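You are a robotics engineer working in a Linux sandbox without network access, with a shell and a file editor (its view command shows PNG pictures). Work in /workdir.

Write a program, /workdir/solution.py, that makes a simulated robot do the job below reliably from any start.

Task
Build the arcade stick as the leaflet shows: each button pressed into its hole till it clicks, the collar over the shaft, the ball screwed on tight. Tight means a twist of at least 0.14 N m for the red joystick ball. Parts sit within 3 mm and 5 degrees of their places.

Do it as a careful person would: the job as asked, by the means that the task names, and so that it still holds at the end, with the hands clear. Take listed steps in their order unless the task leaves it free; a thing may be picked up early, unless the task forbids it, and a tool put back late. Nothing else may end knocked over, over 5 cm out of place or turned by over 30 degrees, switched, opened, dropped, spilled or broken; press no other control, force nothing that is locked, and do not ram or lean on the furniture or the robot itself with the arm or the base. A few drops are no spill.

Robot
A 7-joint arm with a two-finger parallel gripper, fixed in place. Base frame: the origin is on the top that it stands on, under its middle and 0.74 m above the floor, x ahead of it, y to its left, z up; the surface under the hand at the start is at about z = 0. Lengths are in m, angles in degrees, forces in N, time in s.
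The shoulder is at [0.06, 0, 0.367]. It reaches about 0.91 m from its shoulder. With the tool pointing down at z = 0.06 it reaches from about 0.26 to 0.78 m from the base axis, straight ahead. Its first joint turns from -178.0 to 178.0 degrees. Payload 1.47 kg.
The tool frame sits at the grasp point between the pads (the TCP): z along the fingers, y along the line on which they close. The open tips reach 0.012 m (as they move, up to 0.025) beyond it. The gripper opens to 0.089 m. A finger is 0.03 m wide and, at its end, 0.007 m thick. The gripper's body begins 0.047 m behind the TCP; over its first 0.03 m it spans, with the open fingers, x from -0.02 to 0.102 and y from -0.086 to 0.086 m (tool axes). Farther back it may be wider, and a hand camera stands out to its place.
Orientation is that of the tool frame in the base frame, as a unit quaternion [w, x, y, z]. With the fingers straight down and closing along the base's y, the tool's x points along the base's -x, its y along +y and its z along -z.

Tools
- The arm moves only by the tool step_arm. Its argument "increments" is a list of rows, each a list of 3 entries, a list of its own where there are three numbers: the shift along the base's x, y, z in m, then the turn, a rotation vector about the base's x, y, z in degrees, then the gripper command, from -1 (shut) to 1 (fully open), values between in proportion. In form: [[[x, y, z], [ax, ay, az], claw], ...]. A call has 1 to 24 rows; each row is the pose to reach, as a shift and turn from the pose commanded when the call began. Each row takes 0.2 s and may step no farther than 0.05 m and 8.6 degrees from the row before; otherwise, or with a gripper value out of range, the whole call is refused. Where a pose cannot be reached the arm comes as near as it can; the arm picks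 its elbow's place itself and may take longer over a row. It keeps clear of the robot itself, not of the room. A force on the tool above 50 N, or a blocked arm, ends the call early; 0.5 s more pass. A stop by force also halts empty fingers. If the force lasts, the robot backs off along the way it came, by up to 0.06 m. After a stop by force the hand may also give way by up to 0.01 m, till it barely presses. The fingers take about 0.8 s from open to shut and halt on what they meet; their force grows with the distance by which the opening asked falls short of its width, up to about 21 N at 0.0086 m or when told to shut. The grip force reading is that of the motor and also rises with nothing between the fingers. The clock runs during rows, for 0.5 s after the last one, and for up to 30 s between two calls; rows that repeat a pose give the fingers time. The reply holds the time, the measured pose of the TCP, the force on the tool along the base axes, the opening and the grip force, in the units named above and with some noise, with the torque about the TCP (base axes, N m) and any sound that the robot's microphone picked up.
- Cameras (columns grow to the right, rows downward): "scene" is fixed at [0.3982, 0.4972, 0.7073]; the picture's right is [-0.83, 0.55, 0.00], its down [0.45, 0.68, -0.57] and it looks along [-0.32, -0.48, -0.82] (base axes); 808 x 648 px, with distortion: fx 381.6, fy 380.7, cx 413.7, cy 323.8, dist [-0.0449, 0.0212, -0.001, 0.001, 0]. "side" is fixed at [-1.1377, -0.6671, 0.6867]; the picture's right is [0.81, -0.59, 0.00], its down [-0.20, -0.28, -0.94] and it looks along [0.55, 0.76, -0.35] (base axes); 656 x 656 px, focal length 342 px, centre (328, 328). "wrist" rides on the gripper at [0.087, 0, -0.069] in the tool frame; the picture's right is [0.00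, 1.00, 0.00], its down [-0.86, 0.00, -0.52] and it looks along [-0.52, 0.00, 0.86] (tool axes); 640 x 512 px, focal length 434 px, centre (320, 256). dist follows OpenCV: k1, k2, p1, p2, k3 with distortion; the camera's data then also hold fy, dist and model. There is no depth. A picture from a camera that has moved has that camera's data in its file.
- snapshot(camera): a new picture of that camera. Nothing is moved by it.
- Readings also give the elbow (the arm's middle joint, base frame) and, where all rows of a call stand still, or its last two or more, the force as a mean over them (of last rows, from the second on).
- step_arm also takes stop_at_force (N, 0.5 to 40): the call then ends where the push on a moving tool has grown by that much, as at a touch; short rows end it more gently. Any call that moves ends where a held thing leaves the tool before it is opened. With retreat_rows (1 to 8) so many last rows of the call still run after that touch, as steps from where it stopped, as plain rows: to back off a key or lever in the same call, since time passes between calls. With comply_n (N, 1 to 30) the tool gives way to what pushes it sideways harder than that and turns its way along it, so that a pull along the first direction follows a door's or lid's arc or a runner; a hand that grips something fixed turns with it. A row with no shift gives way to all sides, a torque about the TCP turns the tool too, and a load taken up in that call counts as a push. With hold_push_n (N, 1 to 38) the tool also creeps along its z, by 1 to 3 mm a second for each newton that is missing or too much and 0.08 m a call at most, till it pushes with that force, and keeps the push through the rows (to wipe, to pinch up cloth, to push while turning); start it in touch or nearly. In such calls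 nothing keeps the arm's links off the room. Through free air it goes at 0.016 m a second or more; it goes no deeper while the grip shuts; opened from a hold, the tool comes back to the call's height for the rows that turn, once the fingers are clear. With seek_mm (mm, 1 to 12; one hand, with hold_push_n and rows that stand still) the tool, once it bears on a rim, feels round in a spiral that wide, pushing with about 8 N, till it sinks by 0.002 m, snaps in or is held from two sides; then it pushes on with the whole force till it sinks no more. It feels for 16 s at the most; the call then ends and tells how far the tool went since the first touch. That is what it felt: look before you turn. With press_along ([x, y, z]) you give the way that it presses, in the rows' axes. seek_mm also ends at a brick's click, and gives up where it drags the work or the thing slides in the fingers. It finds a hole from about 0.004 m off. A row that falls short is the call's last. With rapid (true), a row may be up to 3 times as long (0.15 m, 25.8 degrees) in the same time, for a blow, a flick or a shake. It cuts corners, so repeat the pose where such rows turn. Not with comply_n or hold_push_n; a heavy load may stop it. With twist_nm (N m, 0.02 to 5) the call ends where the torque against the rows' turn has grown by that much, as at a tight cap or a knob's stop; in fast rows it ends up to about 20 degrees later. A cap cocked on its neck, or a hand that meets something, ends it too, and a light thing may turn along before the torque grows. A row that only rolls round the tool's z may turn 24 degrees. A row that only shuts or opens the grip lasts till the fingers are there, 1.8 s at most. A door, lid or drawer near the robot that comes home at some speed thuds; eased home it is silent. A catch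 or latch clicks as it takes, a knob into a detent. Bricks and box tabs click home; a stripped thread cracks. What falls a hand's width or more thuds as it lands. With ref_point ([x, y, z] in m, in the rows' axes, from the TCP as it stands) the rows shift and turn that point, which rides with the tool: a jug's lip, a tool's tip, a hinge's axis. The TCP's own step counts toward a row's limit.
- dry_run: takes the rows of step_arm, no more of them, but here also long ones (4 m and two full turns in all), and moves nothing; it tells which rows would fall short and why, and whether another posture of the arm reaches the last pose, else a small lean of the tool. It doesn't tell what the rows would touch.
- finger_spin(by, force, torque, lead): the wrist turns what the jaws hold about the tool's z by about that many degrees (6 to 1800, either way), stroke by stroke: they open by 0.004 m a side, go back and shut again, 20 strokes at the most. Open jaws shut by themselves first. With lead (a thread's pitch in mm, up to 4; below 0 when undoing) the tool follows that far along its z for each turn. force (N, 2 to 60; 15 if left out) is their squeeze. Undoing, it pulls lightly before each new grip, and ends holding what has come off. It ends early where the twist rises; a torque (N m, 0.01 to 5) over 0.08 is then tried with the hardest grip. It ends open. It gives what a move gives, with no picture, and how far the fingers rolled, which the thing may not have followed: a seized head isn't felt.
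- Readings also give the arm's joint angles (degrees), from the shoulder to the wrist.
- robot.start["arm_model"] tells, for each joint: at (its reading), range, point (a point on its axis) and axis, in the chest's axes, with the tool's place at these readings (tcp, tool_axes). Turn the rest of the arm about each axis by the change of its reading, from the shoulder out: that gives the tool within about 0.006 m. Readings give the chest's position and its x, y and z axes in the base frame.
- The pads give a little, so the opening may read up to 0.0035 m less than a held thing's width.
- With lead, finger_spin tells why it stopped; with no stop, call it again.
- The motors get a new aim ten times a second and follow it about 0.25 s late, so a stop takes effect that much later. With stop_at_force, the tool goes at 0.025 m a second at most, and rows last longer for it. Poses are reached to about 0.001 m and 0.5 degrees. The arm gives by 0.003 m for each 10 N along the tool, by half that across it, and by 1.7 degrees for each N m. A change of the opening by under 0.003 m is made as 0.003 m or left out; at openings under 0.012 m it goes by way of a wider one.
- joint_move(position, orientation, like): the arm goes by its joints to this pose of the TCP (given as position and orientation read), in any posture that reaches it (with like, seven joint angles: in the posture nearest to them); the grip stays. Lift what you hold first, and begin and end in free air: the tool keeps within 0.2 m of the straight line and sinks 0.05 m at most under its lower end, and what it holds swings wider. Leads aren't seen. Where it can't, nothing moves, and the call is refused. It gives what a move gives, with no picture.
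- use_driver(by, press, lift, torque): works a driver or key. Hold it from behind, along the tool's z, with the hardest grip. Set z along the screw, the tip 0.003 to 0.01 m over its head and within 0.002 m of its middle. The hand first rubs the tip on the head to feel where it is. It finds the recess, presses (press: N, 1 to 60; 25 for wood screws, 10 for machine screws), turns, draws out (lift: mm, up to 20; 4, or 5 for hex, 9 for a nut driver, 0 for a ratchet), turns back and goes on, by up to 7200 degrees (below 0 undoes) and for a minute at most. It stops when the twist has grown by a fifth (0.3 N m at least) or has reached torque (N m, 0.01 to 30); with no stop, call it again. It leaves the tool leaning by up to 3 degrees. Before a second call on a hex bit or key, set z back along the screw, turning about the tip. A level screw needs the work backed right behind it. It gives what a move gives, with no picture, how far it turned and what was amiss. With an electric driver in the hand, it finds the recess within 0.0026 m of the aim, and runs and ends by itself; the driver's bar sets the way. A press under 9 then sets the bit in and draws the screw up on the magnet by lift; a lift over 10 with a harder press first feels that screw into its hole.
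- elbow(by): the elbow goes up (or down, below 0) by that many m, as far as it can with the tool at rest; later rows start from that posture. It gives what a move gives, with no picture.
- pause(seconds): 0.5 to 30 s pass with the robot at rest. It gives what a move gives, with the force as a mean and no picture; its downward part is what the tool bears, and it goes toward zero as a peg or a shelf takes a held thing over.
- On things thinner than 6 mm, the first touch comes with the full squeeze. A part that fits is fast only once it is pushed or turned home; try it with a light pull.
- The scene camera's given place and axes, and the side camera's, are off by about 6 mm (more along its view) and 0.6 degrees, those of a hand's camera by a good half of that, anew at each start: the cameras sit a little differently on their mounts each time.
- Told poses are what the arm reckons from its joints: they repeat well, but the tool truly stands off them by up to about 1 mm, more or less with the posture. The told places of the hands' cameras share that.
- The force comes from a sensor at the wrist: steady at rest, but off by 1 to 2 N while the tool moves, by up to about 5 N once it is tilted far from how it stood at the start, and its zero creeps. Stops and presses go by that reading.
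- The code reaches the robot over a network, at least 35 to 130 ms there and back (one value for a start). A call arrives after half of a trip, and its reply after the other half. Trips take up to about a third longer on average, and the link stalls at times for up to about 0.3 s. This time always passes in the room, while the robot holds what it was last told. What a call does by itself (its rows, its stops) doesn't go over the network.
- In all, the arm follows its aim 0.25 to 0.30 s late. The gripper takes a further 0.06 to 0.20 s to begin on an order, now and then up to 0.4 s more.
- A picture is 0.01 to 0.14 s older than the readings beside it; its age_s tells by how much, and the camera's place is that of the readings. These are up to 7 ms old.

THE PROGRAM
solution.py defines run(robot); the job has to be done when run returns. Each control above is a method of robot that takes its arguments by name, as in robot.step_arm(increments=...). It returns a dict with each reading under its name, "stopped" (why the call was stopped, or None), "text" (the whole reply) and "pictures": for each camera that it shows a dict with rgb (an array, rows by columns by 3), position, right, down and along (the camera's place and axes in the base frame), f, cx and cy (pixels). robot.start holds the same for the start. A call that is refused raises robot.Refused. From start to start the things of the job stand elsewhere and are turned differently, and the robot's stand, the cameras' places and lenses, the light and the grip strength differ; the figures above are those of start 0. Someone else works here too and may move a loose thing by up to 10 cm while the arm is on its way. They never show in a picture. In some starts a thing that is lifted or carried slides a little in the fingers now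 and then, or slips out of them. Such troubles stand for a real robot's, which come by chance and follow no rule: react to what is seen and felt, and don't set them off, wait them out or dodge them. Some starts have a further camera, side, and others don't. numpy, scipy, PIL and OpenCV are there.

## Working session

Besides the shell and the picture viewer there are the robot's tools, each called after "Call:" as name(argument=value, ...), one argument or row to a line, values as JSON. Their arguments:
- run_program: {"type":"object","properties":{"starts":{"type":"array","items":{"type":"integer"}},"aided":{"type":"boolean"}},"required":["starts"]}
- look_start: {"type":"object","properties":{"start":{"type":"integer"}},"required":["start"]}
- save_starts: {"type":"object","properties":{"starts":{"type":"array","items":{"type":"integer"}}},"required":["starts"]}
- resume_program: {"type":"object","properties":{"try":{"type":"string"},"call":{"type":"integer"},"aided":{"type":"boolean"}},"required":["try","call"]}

Start 0 reads:
time: 0.0
position: [0.3576, -0.2096, 0.3061]
orientation: [0.0, 0.0, 1.0, 0.0]
ft_force: [0.0, 0.0, 0.0]
wrist_torque: [0.0, 0.0, 0.0]
grip_width: 0.0887
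finger_force: 0.0
joint angles: [-51.7, -19.7, 15.4, 139.6, 6.0, 59.6, 139.8]
elbow: [0.0389, 0.0489, 0.6599]
chest position: [-0.0002, -0.0, 0.3669]
chest axes: [[1.0, -0.0002, 0.0], [0.0002, 1.0, 0.0], [0.0, 0.0, 1.0]]
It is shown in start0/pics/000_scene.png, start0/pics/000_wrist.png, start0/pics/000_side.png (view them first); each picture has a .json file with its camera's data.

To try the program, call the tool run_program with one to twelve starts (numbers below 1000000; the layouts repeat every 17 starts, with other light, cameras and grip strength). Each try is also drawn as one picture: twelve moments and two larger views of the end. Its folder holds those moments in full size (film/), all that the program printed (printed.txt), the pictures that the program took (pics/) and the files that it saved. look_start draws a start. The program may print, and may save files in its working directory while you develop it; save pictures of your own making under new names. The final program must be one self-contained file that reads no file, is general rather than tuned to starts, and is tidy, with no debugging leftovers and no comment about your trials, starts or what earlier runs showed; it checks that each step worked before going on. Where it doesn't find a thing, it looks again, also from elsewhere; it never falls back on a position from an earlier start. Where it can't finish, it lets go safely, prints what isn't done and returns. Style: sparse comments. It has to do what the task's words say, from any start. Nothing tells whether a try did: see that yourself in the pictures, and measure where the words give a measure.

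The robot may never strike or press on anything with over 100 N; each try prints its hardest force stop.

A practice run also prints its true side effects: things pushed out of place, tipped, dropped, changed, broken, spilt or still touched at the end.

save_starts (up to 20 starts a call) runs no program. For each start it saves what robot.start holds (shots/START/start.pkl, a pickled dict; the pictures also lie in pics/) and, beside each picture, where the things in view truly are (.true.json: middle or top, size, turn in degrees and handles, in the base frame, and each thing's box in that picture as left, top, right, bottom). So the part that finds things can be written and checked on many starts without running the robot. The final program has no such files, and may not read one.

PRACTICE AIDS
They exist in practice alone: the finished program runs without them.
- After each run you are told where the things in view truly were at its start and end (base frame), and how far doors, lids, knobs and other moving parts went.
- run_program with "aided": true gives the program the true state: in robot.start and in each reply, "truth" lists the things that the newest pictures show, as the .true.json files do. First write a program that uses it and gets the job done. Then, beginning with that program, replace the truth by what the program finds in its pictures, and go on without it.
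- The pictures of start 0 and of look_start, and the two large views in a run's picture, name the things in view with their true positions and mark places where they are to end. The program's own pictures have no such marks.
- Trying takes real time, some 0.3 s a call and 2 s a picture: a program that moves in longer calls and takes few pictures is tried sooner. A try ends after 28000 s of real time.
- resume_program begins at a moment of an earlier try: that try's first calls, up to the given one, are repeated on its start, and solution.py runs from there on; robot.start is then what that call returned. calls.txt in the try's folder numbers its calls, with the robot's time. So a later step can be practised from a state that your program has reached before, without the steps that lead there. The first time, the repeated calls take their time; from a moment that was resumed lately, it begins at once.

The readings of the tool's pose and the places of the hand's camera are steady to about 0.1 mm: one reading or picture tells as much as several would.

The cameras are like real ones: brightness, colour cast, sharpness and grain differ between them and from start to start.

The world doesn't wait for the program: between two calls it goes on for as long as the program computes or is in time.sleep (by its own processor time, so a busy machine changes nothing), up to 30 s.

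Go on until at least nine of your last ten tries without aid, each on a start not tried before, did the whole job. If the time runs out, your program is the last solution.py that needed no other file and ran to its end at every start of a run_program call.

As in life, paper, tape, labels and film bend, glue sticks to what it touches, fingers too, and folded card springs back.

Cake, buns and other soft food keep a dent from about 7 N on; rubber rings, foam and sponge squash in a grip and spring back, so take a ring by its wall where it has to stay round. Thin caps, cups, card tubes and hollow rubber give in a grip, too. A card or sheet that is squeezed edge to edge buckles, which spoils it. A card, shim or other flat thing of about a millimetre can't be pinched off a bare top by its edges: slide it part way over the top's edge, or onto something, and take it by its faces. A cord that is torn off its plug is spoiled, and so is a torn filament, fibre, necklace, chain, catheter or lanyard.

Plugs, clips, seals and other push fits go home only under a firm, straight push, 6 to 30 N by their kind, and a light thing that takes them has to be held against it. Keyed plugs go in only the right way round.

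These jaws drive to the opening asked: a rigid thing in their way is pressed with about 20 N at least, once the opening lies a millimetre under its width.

```bash
cd /workdir; ls -laR . | head -50; cat start0/pics/*.json; nproc; free -g; python3 -c "import cv2, numpy, scipy; print(cv2.__version__, numpy.__version__, scipy.__version__)"; python3 --version
```

```text
.:
total 16
drwxr-xr-x  4 agent agent 4096 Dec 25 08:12 .
drwxr-xr-x 22 root  root  4096 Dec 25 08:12 ..
drwxr-xr-x  2 agent agent 4096 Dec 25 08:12 pics
drwxr-xr-x  3 agent agent 4096 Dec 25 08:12 start0

./pics:
total 8
drwxr-xr-x 2 agent agent 4096 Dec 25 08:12 .
drwxr-xr-x 4 agent agent 4096 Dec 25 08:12 ..

./start0:
total 12
drwxr-xr-x 3 agent agent 4096 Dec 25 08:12 .
drwxr-xr-x 4 agent agent 4096 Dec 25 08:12 ..
drwxr-xr-x 2 agent agent 4096 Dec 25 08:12 pics

./start0/pics:
total 1932
drwxr-xr-x 2 agent agent   4096 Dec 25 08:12 .
drwxr-xr-x 3 agent agent   4096 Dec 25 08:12 ..
-rw-r--r-- 1 agent agent    274 Jan  1  1970 000_scene.json
-rw-r--r-- 1 agent agent 704521 Jan  1  1970 000_scene.png
-rw-r--r-- 1 agent agent    200 Jan  1  1970 000_side.json
-rw-r--r-- 1 agent agent 704222 Jan  1  1970 000_side.png
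-rw-r--r-- 1 agent agent    197 Jan  1  1970 000_wrist.json
-rw-r--r-- 1 agent agent 540804 Jan  1  1970 000_wrist.png
{"position": [0.3982, 0.4972, 0.7073], "right": [-0.8325, 0.554, 0.0], "down": [0.4534, 0.6813, -0.5747], "along": [-0.3184, -0.4784, -0.8184], "f": 381.6, "cx": 413.7, "cy": 323.8, "fy": 380.7, "dist": [-0.0449, 0.0212, -0.001, 0.001, 0], "model": "radial", "age_s": 0.063}{"position": [-1.1377, -0.6671, 0.6867], "right": [0.8085, -0.5885, 0.0], "down": [-0.2033, -0.2793, -0.9384], "along": [0.5522, 0.7588, -0.3454], "f": 342.1, "cx": 328.0, "cy": 328.0, "age_s": 0.084}{"position": [0.2713, -0.2101, 0.3753], "right": [0.0016, 1.0, 0.0003], "down": [0.8562, -0.0014, 0.5166], "along": [0.5166, -0.0006, -0.8562], "f": 434.4, "cx": 320.0, "cy": 256.0, "age_s": 0.018}2
               total        used        free      shared  buff/cache   available
Mem:               3           0           3           0           0           3
Swap:              0           0           0
4.12.0 2.3.5 1.16.1
Python 3.13.15
```

View /workdir/start0/pics/000_scene.png

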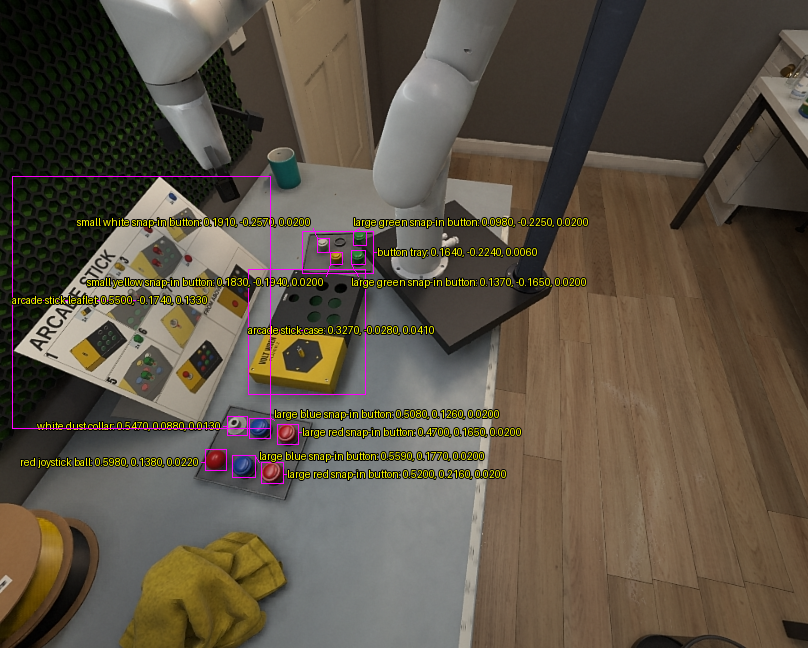

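View /workdir/start0/pics/000_wrist.png

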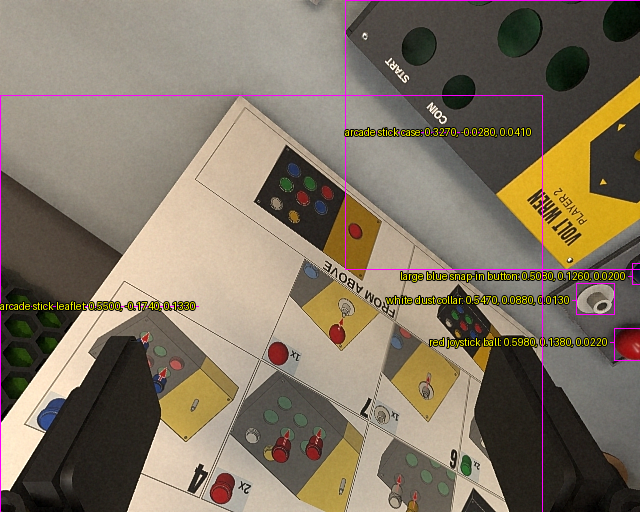

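View /workdir/start0/pics/000_side.png

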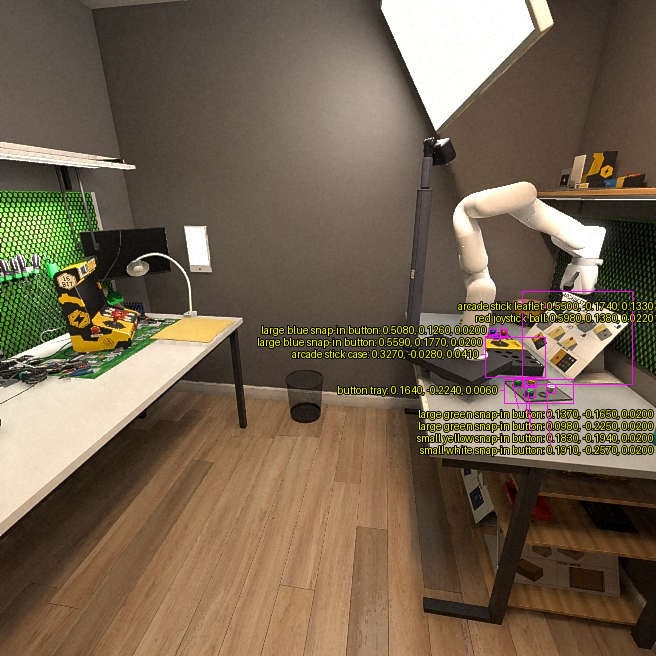

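Call:
save_starts(
  starts=[0,1,2,3,4,5,6,7,8,9,10,11,12,13,14,15,16],
)

```text
shots/0: start.pkl, pics/000_scene.true.json, pics/000_wrist.true.json, pics/000_side.true.json
shots/1: start.pkl, pics/000_scene.true.json, pics/000_wrist.true.json, pics/000_side.true.json
shots/2: start.pkl, pics/000_scene.true.json, pics/000_wrist.true.json, pics/000_side.true.json
shots/3: start.pkl, pics/000_scene.true.json, pics/000_wrist.true.json, pics/000_side.true.json
shots/4: start.pkl, pics/000_scene.true.json, pics/000_wrist.true.json, pics/000_side.true.json
shots/5: start.pkl, pics/000_scene.true.json, pics/000_wrist.true.json, pics/000_side.true.json
shots/6: start.pkl, pics/000_scene.true.json, pics/000_wrist.true.json, pics/000_side.true.json
shots/7: start.pkl, pics/000_scene.true.json, pics/000_wrist.true.json, pics/000_side.true.json
shots/8: start.pkl, pics/000_scene.true.json, pics/000_wrist.true.json, pics/000_side.true.json
shots/9: start.pkl, pics/000_scene.true.json, pics/000_wrist.true.json, pics/000_side.true.json
shots/10: start.pkl, pics/000_scene.true.json, pics/000_wrist.true.json, pics/000_side.true.json
shots/11: start.pkl, pics/000_scene.true.json, pics/000_wrist.true.json, pics/000_side.true.json
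shots/12: start.pkl, pics/000_scene.true.json, pics/000_wrist.true.json, pics/000_side.true.json
shots/13: start.pkl, pics/000_scene.true.json, pics/000_wrist.true.json, pics/000_side.true.json
shots/14: start.pkl, pics/000_scene.true.json, pics/000_wrist.true.json, pics/000_side.true.json
shots/15: start.pkl, pics/000_scene.true.json, pics/000_wrist.true.json, pics/000_side.true.json
shots/16: start.pkl, pics/000_scene.true.json, pics/000_wrist.true.json, pics/000_side.true.json
```

```bash
cd /workdir; ls -R shots/0; cat shots/0/pics/000_scene.true.json; echo; cat shots/0/pics/000_wrist.true.json; python3 -c "
import pickle
d=pickle.load(open('shots/0/start.pkl','rb'))
for k,v in d.items():
    if k=='pictures':
        for c,p in v.items():
            print(c,{a:(b.shape if a=='rgb' else b) for a,b in p.items()})
    else: print(k,v)
"
```

```text
shots/0:
pics
start.pkl

shots/0/pics:
000_scene.json
000_scene.png
000_scene.true.json
000_side.json
000_side.png
000_side.true.json
000_wrist.json
000_wrist.png
000_wrist.true.json
{"time_s": 0.0, "things": [{"name": "arcade stick case", "centre": [0.327, -0.028, 0.041], "size": [0.28, 0.17, 0.082], "yaw": -133.0, "tilt": 0, "foot_top_z": [0.0, 0.082], "box": [248, 269, 365, 394]}, {"name": "white dust collar", "centre": [0.547, 0.088, 0.013], "size": [0.038, 0.038, 0.016], "yaw": -135.0, "tilt": 0, "foot_top_z": [0.005, 0.021], "box": [227, 416, 247, 435]}, {"name": "red joystick ball", "centre": [0.598, 0.138, 0.022], "size": [0.035, 0.035, 0.034], "yaw": -135.0, "tilt": 0, "foot_top_z": [0.005, 0.039], "box": [205, 449, 226, 470]}, {"name": "large red snap-in button", "centre": [0.52, 0.216, 0.02], "size": [0.034, 0.034, 0.031], "yaw": -135.0, "tilt": 0, "foot_top_z": [0.005, 0.036], "box": [261, 462, 283, 483]}, {"name":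 "large blue snap-in button", "centre": [0.508, 0.126, 0.02], "size": [0.034, 0.034, 0.031], "yaw": -135.0, "tilt": 0, "foot_top_z": [0.005, 0.036], "box": [249, 418, 270, 438]}, {"name": "large green snap-in button", "centre": [0.137, -0.165, 0.02], "size": [0.034, 0.034, 0.031], "yaw": -122.0, "tilt": 0, "foot_top_z": [0.005, 0.036], "box": [351, 250, 365, 264]}, {"name": "large red snap-in button", "centre": [0.47, 0.165, 0.02], "size": [0.034, 0.034, 0.031], "yaw": -135.0, "tilt": 0, "foot_top_z": [0.005, 0.036], "box": [277, 424, 298, 444]}, {"name": "large blue snap-in button", "centre": [0.559, 0.177, 0.02], "size": [0.034, 0.034, 0.031], "yaw": -135.0, "tilt": 0, "foot_top_z": [0.005, 0.036], "box": [232, 455, 255, 477]}, {"name": "large green snap-in button", "centre": [0.098, -0.225, 0.02], "size": [0.034, 0.034, 0.031], "yaw": -122.0, "tilt": 0, "foot_top_z": [0.005, 0.036], "box": [353, 231, 366, 245]}, {"name": "small yellow snap-in button", "centre": [0.183, -0.194, 0.02], "size": [0.028, 0.028, 0.031], "yaw": -122.0, "tilt": 0, "foot_top_z": [0.005, 0.036], "box": [330, 252, 342, 264]}, {"name": "small white snap-in button", "centre": [0.191, -0.257, 0.02], "size": [0.028, 0.028, 0.031], "yaw": 84.0, "tilt": 0, "foot_top_z": [0.005, 0.036], "box": [317, 238, 329, 252]}, {"name": "arcade stick leaflet", "centre": [0.55, -0.174, 0.133], "size": [0.42, 0.193, 0.265], "yaw": -130.0, "tilt": 0, "foot_top_z": [0.0, 0.265], "box": [12, 176, 270, 428]}, {"name": "button tray", "centre": [0.164, -0.224, 0.006], "size": [0.144, 0.176, 0.012], "yaw": -122.0, "tilt": 0, "foot_top_z": [0.0, 0.012], "box": [302, 231, 373, 273]}]}
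{"time_s": 0.0, "things": [{"name": "arcade stick case", "centre": [0.327, -0.028, 0.041], "size": [0.28, 0.17, 0.082], "yaw": -133.0, "tilt": 0, "foot_top_z": [0.0, 0.082], "box": [345, 0, 640, 269]}, {"name": "white dust collar", "centre": [0.547, 0.088, 0.013], "size": [0.038, 0.038, 0.016], "yaw": -135.0, "tilt": 0, "foot_top_z": [0.005, 0.021], "box": [576, 283, 614, 314]}, {"name": "red joystick ball", "centre": [0.598, 0.138, 0.022], "size": [0.035, 0.035, 0.034], "yaw": -135.0, "tilt": 0, "foot_top_z": [0.005, 0.039], "box": [614, 328, 640, 360]}, {"name": "large red snap-in button", "centre": [0.52, 0.216, 0.02], "size": [0.034, 0.034, 0.031], "yaw": -135.0, "tilt": 0, "foot_top_z": [0.005, 0.036]}, {"name": "large blue snap-in button", "centre": [0.508, 0.126, 0.02], "size": [0.034, 0.034, 0.031], "yaw": -135.0, "tilt": 0, "foot_top_z": [0.005, 0.036], "box": [632, 263, 640, 284]}, {"name": "large green snap-in button", "centre": [0.137, -0.165, 0.02], "size": [0.034, 0.034, 0.031], "yaw": -122.0, "tilt": 0, "foot_top_z": [0.005, 0.036]}, {"name": "large red snap-in button", "centre": [0.47, 0.165, 0.02], "size": [0.034, 0.034, 0.031], "yaw": -135.0, "tilt": 0, "foot_top_z": [0.005, 0.036]}, {"name": "large blue snap-in button", "centre": [0.559, 0.177, 0.02], "size": [0.034, 0.034, 0.031], "yaw": -135.0, "tilt": 0, "foot_top_z": [0.005, 0.036]}, {"name": "large green snap-in button", "centre": [0.098, -0.225, 0.02], "size": [0.034, 0.034, 0.031], "yaw": -122.0, "tilt": 0, "foot_top_z": [0.005, 0.036]}, {"name": "small yellow snap-in button", "centre": [0.183, -0.194, 0.02], "size": [0.028, 0.028, 0.031], "yaw": -122.0, "tilt": 0, "foot_top_z": [0.005, 0.036]}, {"name": "small white snap-in button", "centre": [0.191, -0.257, 0.02], "size": [0.028, 0.028, 0.031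], "yaw": 84.0, "tilt": 0, "foot_top_z": [0.005, 0.036]}, {"name": "arcade stick leaflet", "centre": [0.55, -0.174, 0.133], "size": [0.42, 0.193, 0.265], "yaw": -130.0, "tilt": 0, "foot_top_z": [0.0, 0.265], "box": [0, 95, 542, 512]}, {"name": "button tray", "centre": [0.164, -0.224, 0.006], "size": [0.144, 0.176, 0.012], "yaw": -122.0, "tilt": 0, "foot_top_z": [0.0, 0.012]}]}stopped None
text time: 0.0
position: [0.3576, -0.2096, 0.3061]
orientation: [0.0, 0.0, 1.0, 0.0]
ft_force: [0.0, 0.0, 0.0]
wrist_torque: [0.0, 0.0, 0.0]
grip_width: 0.0887
finger_force: 0.0
joint angles: [-51.7, -19.7, 15.4, 139.6, 6.0, 59.6, 139.8]
elbow: [0.0389, 0.0489, 0.6599]
chest position: [-0.0002, -0.0, 0.3669]
chest axes: [[1.0, -0.0002, 0.0], [0.0002, 1.0, 0.0], [0.0, 0.0, 1.0]]
time 0.0
position [0.3576, -0.2096, 0.3061]
orientation [0.0, 0.0, 1.0, 0.0]
ft_force [0.0, 0.0, 0.0]
wrist_torque [0.0, 0.0, 0.0]
grip_width 0.0887
finger_force 0.0
joint angles [-51.7, -19.7, 15.4, 139.6, 6.0, 59.6, 139.8]
elbow [0.0389, 0.0489, 0.6599]
chest position [-0.0002, -0.0, 0.3669]
chest axes [[1.0, -0.0002, 0.0], [0.0002, 1.0, 0.0], [0.0, 0.0, 1.0]]
scene {'position': array([0.3982, 0.4972, 0.7073]), 'right': array([-0.8325,  0.554 ,  0.    ]), 'down': array([ 0.4534,  0.6813, -0.5747]), 'along': array([-0.3184, -0.4784, -0.8184]), 'f': 381.6, 'cx': 413.7, 'cy': 323.8, 'fy': 380.7, 'dist': array([-0.0449,  0.0212, -0.001 ,  0.001 ,  0.    ]), 'model': 'radial', 'age_s': 0.063, 'rgb': (648, 808, 3)}
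wrist {'position': array([ 0.2713, -0.2101,  0.3753]), 'right': array([1.6e-03, 1.0e+00, 3.0e-04]), 'down': array([ 0.8562, -0.0014,  0.5166]), 'along': array([ 5.166e-01, -6.000e-04, -8.562e-01]), 'f': 434.4, 'cx': 320.0, 'cy': 256.0, 'age_s': 0.018, 'rgb': (512, 640, 3)}
side {'position': array([-1.1377, -0.6671,  0.6867]), 'right': array([ 0.8085, -0.5885,  0.    ]), 'down': array([-0.2033, -0.2793, -0.9384]), 'along': array([ 0.5522,  0.7588, -0.3454]), 'f': 342.1, 'cx': 328.0, 'cy': 328.0, 'age_s': 0.084, 'rgb': (656, 656, 3)}
arm_model {'at': [-51.71, -19.75, 15.44, 139.61, 5.98, 59.64, 139.85], 'range': [[-175.0, 175.0], [-116.0, 118.0], [-175.0, 175.0], [-3.0, 181.0], [-175.0, 175.0], [-95.0, 178.0], [-175.0, 175.0]], 'point': [[0.06, 0.0, 0.0], [0.06, 0.0, 0.0], [-0.0013, 0.0777, 0.2758], [0.0391, 0.049, 0.2929], [0.2999, -0.1606, 0.1861], [0.2999, -0.1606, 0.1861], [0.3579, -0.2096, 0.0891]], 'axis': [[0.0, 0.0, 1.0], [0.7849, 0.6196, 0.0], [-0.2093, 0.2652, 0.9412], [0.6013, 0.794, -0.09], [0.6591, -0.5565, -0.5059], [0.645, 0.7642, -0.0001], [-0.0004, 0.0002, -1.0]], 'slides': [False, False, False, False, False, False, False], 'tcp': [0.3579, -0.2096, -0.0607], 'tool_axes': [[-1.0, 0.0003, 0.0004], [0.0003, 1.0, 0.0002], [-0.0004, 0.0002, -1.0]]}
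```

```bash
cd /workdir; python3 -c "
import pickle,json,cv2,numpy as np
for s in range(17):
    d=pickle.load(open(f'shots/{s}/start.pkl','rb'))
    print('==',s,d['position'],d['orientation'],d['joint angles'],list(d['pictures']), d['pictures']['scene']['position'],d['pictures']['scene']['rgb'].shape,d['pictures']['scene']['f'],d['pictures']['wrist']['f'],d['pictures']['wrist']['rgb'].shape, d['pictures']['wrist'].get('dist'))
    seen={}
    for c in ['scene','wrist','side']:
        try: t=json.load(open(f'shots/{s}/pics/000_{c}.true.json'))
        except: continue
        for th in t['things']:
            seen.setdefault((th['name'],tuple(th['centre'])),th)
    for k,th in sorted(seen.items()): print('  ',th['name'],th['centre'],th['size'],th['yaw'],th['tilt'])
"
```

```text
== 0 [0.3576, -0.2096, 0.3061] [0.0, 0.0, 1.0, 0.0] [-51.7, -19.7, 15.4, 139.6, 6.0, 59.6, 139.8] ['scene', 'wrist', 'side'] [0.3982 0.4972 0.7073] (648, 808, 3) 381.6 434.4 (512, 640, 3) None
   arcade stick case [0.327, -0.028, 0.041] [0.28, 0.17, 0.082] -133.0 0
   arcade stick leaflet [0.55, -0.174, 0.133] [0.42, 0.193, 0.265] -130.0 0
   button tray [0.164, -0.224, 0.006] [0.144, 0.176, 0.012] -122.0 0
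   large blue snap-in button [0.508, 0.126, 0.02] [0.034, 0.034, 0.031] -135.0 0
   large blue snap-in button [0.559, 0.177, 0.02] [0.034, 0.034, 0.031] -135.0 0
   large green snap-in button [0.098, -0.225, 0.02] [0.034, 0.034, 0.031] -122.0 0
   large green snap-in button [0.137, -0.165, 0.02] [0.034, 0.034, 0.031] -122.0 0
   large red snap-in button [0.47, 0.165, 0.02] [0.034, 0.034, 0.031] -135.0 0
   large red snap-in button [0.52, 0.216, 0.02] [0.034, 0.034, 0.031] -135.0 0
   red joystick ball [0.598, 0.138, 0.022] [0.035, 0.035, 0.034] -135.0 0
   small white snap-in button [0.191, -0.257, 0.02] [0.028, 0.028, 0.031] 84.0 0
   small yellow snap-in button [0.183, -0.194, 0.02] [0.028, 0.028, 0.031] -122.0 0
   white dust collar [0.547, 0.088, 0.013] [0.038, 0.038, 0.016] -135.0 0
== 1 [0.42, 0.1086, 0.3465] [0.0, 0.0, 1.0, 0.0] [71.9, -29.0, -47.3, 131.6, -22.2, 70.4, -143.7] ['scene', 'wrist', 'side'] [ 0.0504 -0.4965  0.7065] (648, 808, 3) 368.1 434.4 (512, 640, 3) None
   arcade stick case [0.299, -0.219, 0.041] [0.28, 0.17, 0.082] -130.0 0
   large blue snap-in button [0.425, -0.026, 0.02] [0.034, 0.034, 0.031] -133.0 0
   large blue snap-in button [0.474, 0.026, 0.02] [0.034, 0.034, 0.031] -133.0 0
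   large green snap-in button [0.036, -0.364, 0.02] [0.034, 0.034, 0.031] -137.0 0
   large green snap-in button [0.089, -0.315, 0.02] [0.034, 0.034, 0.031] -137.0 0
   large red snap-in button [0.385, 0.012, 0.02] [0.034, 0.034, 0.031] -133.0 0
   large red snap-in button [0.435, 0.064, 0.02] [0.034, 0.034, 0.031] -133.0 0
   red joystick ball [0.514, -0.012, 0.022] [0.035, 0.035, 0.034] -133.0 0
   small white snap-in button [0.074, -0.405, 0.02] [0.028, 0.028, 0.031] -137.0 0
   small yellow snap-in button [0.134, -0.399, 0.02] [0.028, 0.028, 0.031] -57.0 0
   stick parts tray [0.45, 0.0, 0.007] [0.144, 0.176, 0.013] -133.0 0
   white dust collar [0.465, -0.064, 0.013] [0.038, 0.038, 0.016] -133.0 0Traceback (most recent call last):
  File "<string>", line 12, in <module>
    for k,th in sorted(seen.items()): print('  ',th['name'],th['centre'],th['size'],th['yaw'],th['tilt'])
                                                                         ~~^^^^^^^^
KeyError: 'size'
```

```bash
cd /workdir; mkdir -p v; python3 -c "
import pickle,json,cv2,numpy as np
for cam in ['scene','wrist']:
  for g in range(3):
    ims=[]
    for s in range(g*6,min(17,g*6+6)):
        d=pickle.load(open(f'shots/{s}/start.pkl','rb'))
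        im=d['pictures'][cam]['rgb'][:,:,::-1].copy()
        im=cv2.resize(im,(640,512))
        cv2.putText(im,str(s),(5,25),0,1,(0,255,255),2)
        ims.append(im)
    while len(ims)<6: ims.append(ims[0]*0)
    cv2.imwrite(f'v/{cam}{g}.jpg',np.vstack([np.hstack(ims[:3]),np.hstack(ims[3:])]))
"
```

```text
(no output)
```

```bash
cd /workdir; python3 -c "
import pickle,json,cv2,numpy as np
for s in range(1,17):
    d=pickle.load(open(f'shots/{s}/start.pkl','rb'))
    print('==',s,d['position'],d['orientation'],d['joint angles'],list(d['pictures']), d['pictures']['scene']['position'],d['pictures']['scene']['rgb'].shape,d['pictures']['scene']['f'],d['pictures']['wrist']['f'],d['pictures']['wrist']['rgb'].shape, d['pictures']['wrist'].get('dist'))
    seen={}
    for c in ['scene','wrist','side']:
        try: t=json.load(open(f'shots/{s}/pics/000_{c}.true.json'))
        except: continue
        for th in t['things']:
            seen.setdefault((th['name'],tuple(th.get('centre',()))),th)
    for k,th in sorted(seen.items()):
        if 'size' not in th: print('  ',th)
        elif 'button' in th['name'] and 'tray' not in th['name']: print('  ',th['name'][:12],th['centre'],th['tilt'],end=';')
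        else: print('\n  ',th['name'],th['centre'],th['size'],th['yaw'],th['tilt'],end='')
    print()
"
```

```text
== 1 [0.42, 0.1086, 0.3465] [0.0, 0.0, 1.0, 0.0] [71.9, -29.0, -47.3, 131.6, -22.2, 70.4, -143.7] ['scene', 'wrist', 'side'] [ 0.0504 -0.4965  0.7065] (648, 808, 3) 368.1 434.4 (512, 640, 3) None

   arcade stick case [0.299, -0.219, 0.041] [0.28, 0.17, 0.082] -130.0 0   large blue s [0.425, -0.026, 0.02] 0;   large blue s [0.474, 0.026, 0.02] 0;   large green  [0.036, -0.364, 0.02] 0;   large green  [0.089, -0.315, 0.02] 0;   large red sn [0.385, 0.012, 0.02] 0;   large red sn [0.435, 0.064, 0.02] 0;
   red joystick ball [0.514, -0.012, 0.022] [0.035, 0.035, 0.034] -133.0 0   small white  [0.074, -0.405, 0.02] 0;   small yellow [0.134, -0.399, 0.02] 0;
   stick parts tray [0.45, 0.0, 0.007] [0.144, 0.176, 0.013] -133.0 0
   white dust collar [0.465, -0.064, 0.013] [0.038, 0.038, 0.016] -133.0 0   {'name': 'yellow t-shirt', 'centre': [0.613, 0.189, 0.032], 'corners': [[0.496, 0.239, 0.008], [0.511, 0.151, 0.002], [0.733, 0.169, 0.004], [0.72, 0.224, 0.004]], 'top_z': 0.111, 'own_corners': [[0.665, 0.248, 0.001], [0.62, 0.191, 0.001], [0.508, 0.224, 0.001], [0.706, 0.174, 0.001]], 'lies_open': 0.2, 'neck': [0.537, 0.146, 0.005], 'box': [531, 228, 620, 282]}

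== 2 [0.4617, -0.038, 0.3265] [0.0, -0.001, 1.0, 0.0] [82.8, 60.1, -113.1, 125.5, 52.9, 89.3, 131.2] ['scene', 'wrist', 'side'] [0.2196 0.4959 0.7069] (648, 808, 3) 361.3 434.4 (512, 640, 3) None

   arcade stick case [0.265, 0.003, 0.041] [0.28, 0.17, 0.082] -103.0 0
   arcade stick leaflet [0.543, -0.022, 0.133] [0.42, 0.193, 0.265] -87.0 0
   button tray [0.32, -0.245, 0.006] [0.144, 0.176, 0.012] -90.0 0   large blue s [0.319, 0.253, 0.02] 0;   large blue s [0.32, 0.325, 0.02] 0;   large green  [0.265, -0.281, 0.02] 0;   large green  [0.265, -0.209, 0.02] 0;   large red sn [0.264, 0.254, 0.02] 0;   large red sn [0.265, 0.326, 0.02] 0;
   red joystick ball [0.375, 0.324, 0.022] [0.035, 0.035, 0.034] -91.0 0   small white  [0.32, -0.281, 0.02] 0;   small yellow [0.372, -0.275, 0.02] 0;
   white dust collar [0.374, 0.252, 0.013] [0.038, 0.038, 0.016] -91.0 0
== 3 [0.2344, 0.4145, 0.338] [-0.001, -0.001, 1.0, 0.0] [59.0, -4.1, 7.9, 119.6, 0.7, 64.5, -113.4] ['scene', 'wrist', 'side'] [ 0.2202 -0.6451  0.709 ] (648, 808, 3) 430.6 434.4 (512, 640, 3) None

   arcade stick case [0.295, 0.209, 0.041] [0.28, 0.17, 0.082] -85.0 0   large blue s [0.32, 0.449, 0.02] 0;   large blue s [0.32, 0.521, 0.02] 0;   large green  [0.268, -0.08, 0.02] 0;   large green  [0.271, -0.008, 0.02] 0;   large red sn [0.265, 0.449, 0.02] 0;   large red sn [0.265, 0.521, 0.02] 0;
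   red joystick ball [0.375, 0.521, 0.022] [0.035, 0.035, 0.034] -90.0 0   small white  [0.362, -0.031, 0.02] 0;   small yellow [0.374, -0.1, 0.02] 0;
   stick parts tray [0.32, 0.485, 0.007] [0.144, 0.176, 0.013] -90.0 0
   white dust collar [0.375, 0.449, 0.013] [0.038, 0.038, 0.016] -90.0 0   {'name': 'yellow t-shirt', 'centre': [0.299, 0.717, 0.032], 'corners': [[0.181, 0.67, 0.008], [0.255, 0.618, 0.002], [0.398, 0.788, 0.004], [0.35, 0.818, 0.004]], 'top_z': 0.111, 'own_corners': [[0.294, 0.796, 0.001], [0.303, 0.724, 0.001], [0.201, 0.668, 0.001], [0.376, 0.772, 0.001]], 'lies_open': 0.2, 'neck': [0.277, 0.633, 0.005], 'box': [389, 260, 449, 302]}

== 4 [0.058, 0.3679, 0.2864] [-0.001, 0.0, 1.0, 0.001] [83.8, -17.0, 6.2, 141.2, 2.2, 55.6, -91.5] ['scene', 'wrist', 'side'] [0.2208 0.6485 0.7055] (648, 808, 3) 332.5 434.4 (512, 640, 3) None

   arcade stick case [0.283, 0.212, 0.041] [0.28, 0.17, 0.082] -105.0 0   large blue s [0.318, 0.544, 0.02] 0;   large blue s [0.319, 0.472, 0.02] 0;   large green  [0.27, -0.021, 0.02] 0;   large green  [0.282, -0.092, 0.02] 0;   large red sn [0.263, 0.543, 0.02] 0;   large red sn [0.264, 0.471, 0.02] 0;
   red joystick ball [0.373, 0.544, 0.022] [0.035, 0.035, 0.034] -89.0 0   small white  [0.336, -0.083, 0.02] 0;   small yellow [0.37, -0.006, 0.02] 0;
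   stick parts tray [0.319, 0.508, 0.007] [0.144, 0.176, 0.013] -89.0 0
   white dust collar [0.374, 0.472, 0.013] [0.038, 0.038, 0.016] -89.0 0
== 5 [0.3157, -0.2627, 0.3219] [0.0, 0.0, 1.0, -0.001] [-50.8, -19.6, 4.7, 137.5, 1.7, 62.1, 132.8] ['scene', 'wrist', 'side'] [ 0.0519 -0.4967  0.5477] (648, 808, 3) 365.6 434.4 (512, 640, 3) None

   arcade stick case [0.258, -0.146, 0.041] [0.28, 0.17, 0.082] -128.0 0
   arcade stick leaflet [0.404, -0.377, 0.133] [0.42, 0.193, 0.265] -137.0 0
   button tray [0.101, -0.364, 0.006] [0.144, 0.176, 0.012] -140.0 0   large blue s [0.438, -0.015, 0.02] 0;   large blue s [0.489, 0.036, 0.02] 0;   large green  [0.093, -0.299, 0.02] 0;   large green  [0.1, -0.432, 0.02] 0;   large red sn [0.399, 0.024, 0.02] 0;   large red sn [0.45, 0.075, 0.02] 0;
   red joystick ball [0.528, -0.003, 0.022] [0.035, 0.035, 0.034] -135.0 0   small white  [0.073, -0.387, 0.02] 0;   small yellow [0.128, -0.341, 0.02] 0;
   stick parts tray [0.463, 0.011, 0.007] [0.144, 0.176, 0.013] -135.0 0
   white dust collar [0.477, -0.054, 0.013] [0.038, 0.038, 0.016] -135.0 0
== 6 [0.1314, 0.3561, 0.3286] [0.0, 0.0, 1.0, 0.0] [71.6, -20.7, 6.4, 137.2, 2.5, 63.4, -103.5] ['scene', 'wrist', 'side'] [0.3991 0.6465 0.7076] (648, 808, 3) 434.3 434.4 (512, 640, 3) None

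   arcade stick case [0.263, 0.177, 0.041] [0.28, 0.17, 0.082] -83.0 0   large blue s [0.266, 0.387, 0.02] 0;   large blue s [0.267, 0.459, 0.02] 0;   large green  [0.212, -0.081, 0.02] 0;   large green  [0.223, -0.152, 0.02] 0;   large red sn [0.211, 0.388, 0.02] 0;   large red sn [0.212, 0.46, 0.02] 0;
   red joystick ball [0.322, 0.458, 0.022] [0.035, 0.035, 0.034] -91.0 0   small white  [0.315, -0.133, 0.02] 0;   small yellow [0.296, -0.056, 0.02] 0;
   stick parts tray [0.266, 0.423, 0.007] [0.144, 0.176, 0.013] -91.0 0
   white dust collar [0.321, 0.386, 0.013] [0.038, 0.038, 0.016] -91.0 0   {'name': 'yellow t-shirt', 'centre': [0.249, 0.667, 0.032], 'corners': [[0.132, 0.62, 0.008], [0.205, 0.568, 0.002], [0.349, 0.738, 0.004], [0.3, 0.768, 0.004]], 'top_z': 0.111, 'own_corners': [[0.245, 0.746, 0.001], [0.253, 0.674, 0.001], [0.151, 0.618, 0.001], [0.326, 0.722, 0.001]], 'lies_open': 0.2, 'neck': [0.227, 0.583, 0.005], 'box': [461, 557, 607, 656]}

== 7 [0.4514, 0.1017, 0.2832] [0.0, 0.0, 1.0, 0.0] [90.7, -30.1, -69.7, 132.9, -32.0, 62.6, -140.0] ['scene', 'wrist', 'side'] [0.2218 0.4975 0.7072] (648, 808, 3) 435.3 434.4 (512, 640, 3) None

   arcade stick case [0.302, 0.041, 0.041] [0.28, 0.17, 0.082] -95.0 0
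   arcade stick leaflet [0.517, 0.128, 0.133] [0.42, 0.193, 0.265] -91.0 0   large blue s [0.269, 0.37, 0.02] 0;   large blue s [0.272, 0.298, 0.02] 0;   large green  [0.218, -0.255, 0.02] 0;   large green  [0.223, -0.183, 0.02] 0;   large red sn [0.214, 0.368, 0.02] 0;   large red sn [0.217, 0.296, 0.02] 0;
   red joystick ball [0.324, 0.373, 0.022] [0.035, 0.035, 0.034] -87.0 0   small white  [0.287, -0.235, 0.02] 0;   small yellow [0.278, -0.187, 0.02] 0;
   stick parts tray [0.27, 0.334, 0.007] [0.144, 0.176, 0.013] -87.0 0
   white dust collar [0.327, 0.301, 0.013] [0.038, 0.038, 0.016] -87.0 0
== 8 [0.3861, 0.1856, 0.3129] [0.0, -0.001, 1.0, 0.0] [58.4, -19.4, -26.6, 136.9, -9.8, 60.9, -142.2] ['scene', 'wrist', 'side'] [0.2192 0.497  0.7072] (648, 808, 3) 291.0 434.4 (512, 640, 3) None

   arcade stick case [0.279, 0.23, 0.041] [0.28, 0.17, 0.082] -109.0 0
   arcade stick leaflet [0.536, 0.208, 0.133] [0.42, 0.193, 0.265] -88.0 0
   button tray [0.274, -0.041, 0.006] [0.144, 0.176, 0.012] -93.0 0   large blue s [0.27, 0.537, 0.02] 0;   large blue s [0.274, 0.465, 0.02] 0;   large green  [0.217, -0.073, 0.02] 0;   large green  [0.221, -0.001, 0.02] 0;   large red sn [0.215, 0.534, 0.02] 0;   large red sn [0.219, 0.462, 0.02] 0;
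   red joystick ball [0.325, 0.54, 0.022] [0.035, 0.035, 0.034] -87.0 0   small white  [0.319, -0.099, 0.02] 0;   small yellow [0.328, -0.037, 0.02] 0;
   white dust collar [0.328, 0.468, 0.013] [0.038, 0.038, 0.016] -87.0 0
== 9 [0.3616, 0.1573, 0.3027] [0.0, -0.001, 1.0, 0.0] [58.6, -27.3, -28.4, 143.9, -14.4, 61.2, -140.1] ['scene', 'wrist', 'side'] [0.053  0.6469 0.5472] (648, 808, 3) 362.3 434.4 (512, 640, 3) None

   arcade stick case [0.356, 0.23, 0.041] [0.28, 0.17, 0.082] -91.0 0
   arcade stick leaflet [0.582, 0.209, 0.133] [0.42, 0.193, 0.265] -88.0 0
   button tray [0.328, -0.033, 0.006] [0.144, 0.176, 0.012] -100.0 0   large blue s [0.319, 0.523, 0.02] 0;   large blue s [0.323, 0.452, 0.02] 0;   large green  [0.268, -0.059, 0.02] 0;   large green  [0.28, 0.012, 0.02] 0;   large red sn [0.264, 0.52, 0.02] 0;   large red sn [0.268, 0.448, 0.02] 0;
   red joystick ball [0.374, 0.527, 0.022] [0.035, 0.035, 0.034] -86.0 0   small white  [0.322, -0.069, 0.02] 0;   small yellow [0.377, -0.065, 0.02] 0;
   stick parts tray [0.321, 0.488, 0.007] [0.144, 0.176, 0.013] -86.0 0
   white dust collar [0.378, 0.455, 0.013] [0.038, 0.038, 0.016] -86.0 0
== 10 [0.4063, 0.1269, 0.3334] [-0.001, 0.001, 1.0, 0.0] [74.0, -29.9, -46.8, 134.6, -23.0, 68.6, -139.8] ['scene', 'wrist', 'side'] [ 0.0505 -0.4956  0.5482] (648, 808, 3) 329.9 434.4 (512, 640, 3) None

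   arcade stick case [0.338, -0.148, 0.041] [0.28, 0.17, 0.082] -137.0 0   large blue s [0.512, 0.063, 0.02] 0;   large blue s [0.567, 0.108, 0.02] 0;   large green  [0.095, -0.28, 0.02] 0;   large green  [0.146, -0.229, 0.02] 0;   large red sn [0.477, 0.105, 0.02] 0;   large red sn [0.532, 0.151, 0.02] 0;
   red joystick ball [0.602, 0.066, 0.022] [0.035, 0.035, 0.034] -141.0 0   small white  [0.17, -0.365, 0.02] 0;   small yellow [0.19, -0.297, 0.02] 0;
   stick parts tray [0.539, 0.085, 0.007] [0.144, 0.176, 0.013] -141.0 0
   white dust collar [0.547, 0.02, 0.013] [0.038, 0.038, 0.016] -141.0 0   {'name': 'yellow t-shirt', 'centre': [0.683, 0.26, 0.032], 'corners': [[0.566, 0.31, 0.008], [0.582, 0.222, 0.002], [0.803, 0.24, 0.004], [0.791, 0.295, 0.004]], 'top_z': 0.111, 'own_corners': [[0.736, 0.319, 0.001], [0.691, 0.262, 0.001], [0.579, 0.295, 0.001], [0.776, 0.244, 0.001]], 'lies_open': 0.2, 'neck': [0.608, 0.217, 0.005], 'box': [554, 238, 640, 287]}

== 11 [0.3202, -0.3535, 0.2677] [0.0, 0.0, 1.0, 0.0] [-54.3, -1.7, 0.7, 129.2, 0.0, 52.5, 126.3] ['scene', 'wrist', 'side'] [0.4014 0.6448 0.7099] (648, 808, 3) 359.7 434.4 (512, 640, 3) None

   arcade stick case [0.432, -0.306, 0.041] [0.28, 0.17, 0.082] 168.0 0
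   arcade stick leaflet [0.462, -0.547, 0.133] [0.42, 0.193, 0.265] 178.0 0
   button tray [0.13, -0.324, 0.006] [0.144, 0.176, 0.012] 173.0 0   large blue s [0.649, -0.32, 0.02] 0;   large blue s [0.721, -0.32, 0.02] 0;   large green  [0.1, -0.265, 0.02] 0;   large green  [0.172, -0.273, 0.02] 0;   large red sn [0.649, -0.265, 0.02] 0;   large red sn [0.721, -0.265, 0.02] 0;
   red joystick ball [0.721, -0.375, 0.022] [0.035, 0.035, 0.034] 180.0 0   small white  [0.129, -0.321, 0.02] 0;   small yellow [0.138, -0.372, 0.02] 0;
   white dust collar [0.649, -0.375, 0.013] [0.038, 0.038, 0.016] 180.0 0
== 12 [0.459, 0.273, 0.3274] [0.0, 0.0, 1.0, 0.0] [22.1, 2.7, 12.5, 113.7, -0.7, 63.6, -145.1] ['scene', 'wrist', 'side'] [ 0.0495 -0.4962  0.7077] (648, 808, 3) 342.7 434.4 (512, 640, 3) None

   arcade stick case [0.364, -0.107, 0.041] [0.28, 0.17, 0.082] -139.0 0   large blue s [0.502, 0.048, 0.02] 0;   large blue s [0.553, 0.099, 0.02] 0;   large green  [0.116, -0.272, 0.02] 0;   large green  [0.171, -0.226, 0.02] 0;   large red sn [0.463, 0.086, 0.02] 0;   large red sn [0.514, 0.137, 0.02] 0;
   red joystick ball [0.592, 0.06, 0.022] [0.035, 0.035, 0.034] -135.0 0   small white  [0.176, -0.338, 0.02] 0;   small yellow [0.206, -0.268, 0.02] 0;
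   stick parts tray [0.528, 0.073, 0.007] [0.144, 0.176, 0.013] -135.0 0
   white dust collar [0.541, 0.009, 0.013] [0.038, 0.038, 0.016] -135.0 0   {'name': 'yellow t-shirt', 'centre': [0.683, 0.26, 0.032], 'corners': [[0.567, 0.31, 0.008], [0.582, 0.221, 0.002], [0.804, 0.239, 0.004], [0.791, 0.295, 0.004]], 'top_z': 0.111, 'own_corners': [[0.736, 0.319, 0.001], [0.691, 0.262, 0.001], [0.579, 0.295, 0.001], [0.776, 0.244, 0.001]], 'lies_open': 0.2, 'neck': [0.608, 0.216, 0.005], 'box': [618, 276, 710, 329]}

== 13 [0.379, 0.0979, 0.2619] [0.0, 0.0, 1.0, 0.0] [69.2, -33.4, -49.7, 148.3, -29.5, 58.5, -138.9] ['scene', 'wrist', 'side'] [ 0.0509 -0.4959  0.5481] (648, 808, 3) 398.6 434.4 (512, 640, 3) None

   arcade stick case [0.316, -0.137, 0.041] [0.28, 0.17, 0.082] -134.0 0
   arcade stick leaflet [0.489, -0.266, 0.133] [0.42, 0.193, 0.265] -137.0 0   large blue s [0.438, 0.056, 0.02] 0;   large blue s [0.489, 0.107, 0.02] 0;   large green  [0.086, -0.337, 0.02] 0;   large green  [0.125, -0.271, 0.02] 0;   large red sn [0.399, 0.095, 0.02] 0;   large red sn [0.45, 0.146, 0.02] 0;
   red joystick ball [0.528, 0.068, 0.022] [0.035, 0.035, 0.034] -135.0 0   small white  [0.049, -0.295, 0.02] 0;   small yellow [0.091, -0.236, 0.02] 0;
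   stick parts tray [0.463, 0.081, 0.007] [0.144, 0.176, 0.013] -135.0 0
   white dust collar [0.477, 0.017, 0.013] [0.038, 0.038, 0.016] -135.0 0   {'name': 'yellow t-shirt', 'centre': [0.613, 0.26, 0.032], 'corners': [[0.496, 0.31, 0.008], [0.511, 0.221, 0.002], [0.733, 0.24, 0.004], [0.72, 0.295, 0.004]], 'top_z': 0.111, 'own_corners': [[0.665, 0.319, 0.001], [0.62, 0.262, 0.001], [0.508, 0.295, 0.001], [0.706, 0.244, 0.001]], 'lies_open': 0.2, 'neck': [0.538, 0.216, 0.005], 'box': [523, 202, 621, 260]}

== 14 [0.4256, 0.3228, 0.3505] [0.0, 0.0, 1.0, 0.0] [34.8, 2.6, 6.8, 110.0, -0.3, 67.4, -138.3] ['scene', 'wrist', 'side'] [ 0.397  -0.4958  0.5493] (648, 808, 3) 359.7 434.4 (512, 640, 3) None

   arcade stick case [0.304, 0.11, 0.041] [0.28, 0.17, 0.082] -96.0 0
   arcade stick leaflet [0.567, 0.109, 0.133] [0.42, 0.193, 0.265] -87.0 0   large blue s [0.318, 0.367, 0.02] 0;   large blue s [0.318, 0.439, 0.02] 0;   large green  [0.272, -0.169, 0.02] 0;   large green  [0.286, -0.098, 0.02] 0;   large red sn [0.263, 0.367, 0.02] 0;   large red sn [0.263, 0.439, 0.02] 0;
   red joystick ball [0.373, 0.439, 0.022] [0.035, 0.035, 0.034] -90.0 0   small white  [0.357, -0.172, 0.02] 0;   small yellow [0.34, -0.108, 0.02] 0;
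   stick parts tray [0.318, 0.403, 0.007] [0.144, 0.176, 0.013] -90.0 0
   white dust collar [0.373, 0.367, 0.013] [0.038, 0.038, 0.016] -90.0 0
   yellow filament spool [0.58, 0.651, 0.09] [0.19, 0.19, 0.06] -105.0 0
== 15 [0.1712, -0.3607, 0.2915] [0.0, 0.0, 1.0, 0.0] [-78.4, -15.4, 5.3, 138.9, 1.7, 56.4, 105.7] ['scene', 'wrist', 'side'] [0.2191 0.4953 0.5488] (648, 808, 3) 407.1 434.4 (512, 640, 3) None

   arcade stick case [0.253, -0.141, 0.041] [0.28, 0.17, 0.082] -155.0 0
   arcade stick leaflet [0.394, -0.373, 0.133] [0.42, 0.193, 0.265] -140.0 0
   button tray [0.088, -0.364, 0.006] [0.144, 0.176, 0.012] -135.0 0   large blue s [0.438, -0.015, 0.02] 0;   large blue s [0.489, 0.036, 0.02] 0;   large green  [0.024, -0.351, 0.02] 0;   large green  [0.075, -0.3, 0.02] 0;   large red sn [0.399, 0.024, 0.02] 0;   large red sn [0.45, 0.075, 0.02] 0;
   red joystick ball [0.528, -0.003, 0.022] [0.035, 0.035, 0.034] -135.0 0   small white  [0.091, -0.392, 0.02] 0;   small yellow [0.114, -0.339, 0.02] 0;
   white dust collar [0.477, -0.054, 0.013] [0.038, 0.038, 0.016] -135.0 0
== 16 [0.3692, 0.1277, 0.3451] [-0.001, 0.0, 1.0, -0.002] [73.5, -38.1, -41.8, 138.4, -25.4, 73.7, -134.0] ['scene', 'wrist', 'side'] [ 0.0503 -0.6462  0.7077] (648, 808, 3) 343.9 434.4 (512, 640, 3) None

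   arcade stick case [0.442, 0.017, 0.041] [0.28, 0.17, 0.082] -149.0 0   large blue s [0.615, 0.162, 0.02] 0;   large blue s [0.665, 0.213, 0.02] 0;   large green  [0.201, -0.174, 0.02] 0;   large green  [0.252, -0.123, 0.02] 0;   large red sn [0.576, 0.201, 0.02] 0;   large red sn [0.627, 0.252, 0.02] 0;
   red joystick ball [0.704, 0.174, 0.022] [0.035, 0.035, 0.034] -135.0 0   small white  [0.32, -0.189, 0.02] 0;   small yellow [0.287, -0.245, 0.02] 0;
   stick parts tray [0.64, 0.187, 0.007] [0.144, 0.176, 0.013] -135.0 0
   white dust collar [0.653, 0.123, 0.013] [0.038, 0.038, 0.016] -135.0 0
```

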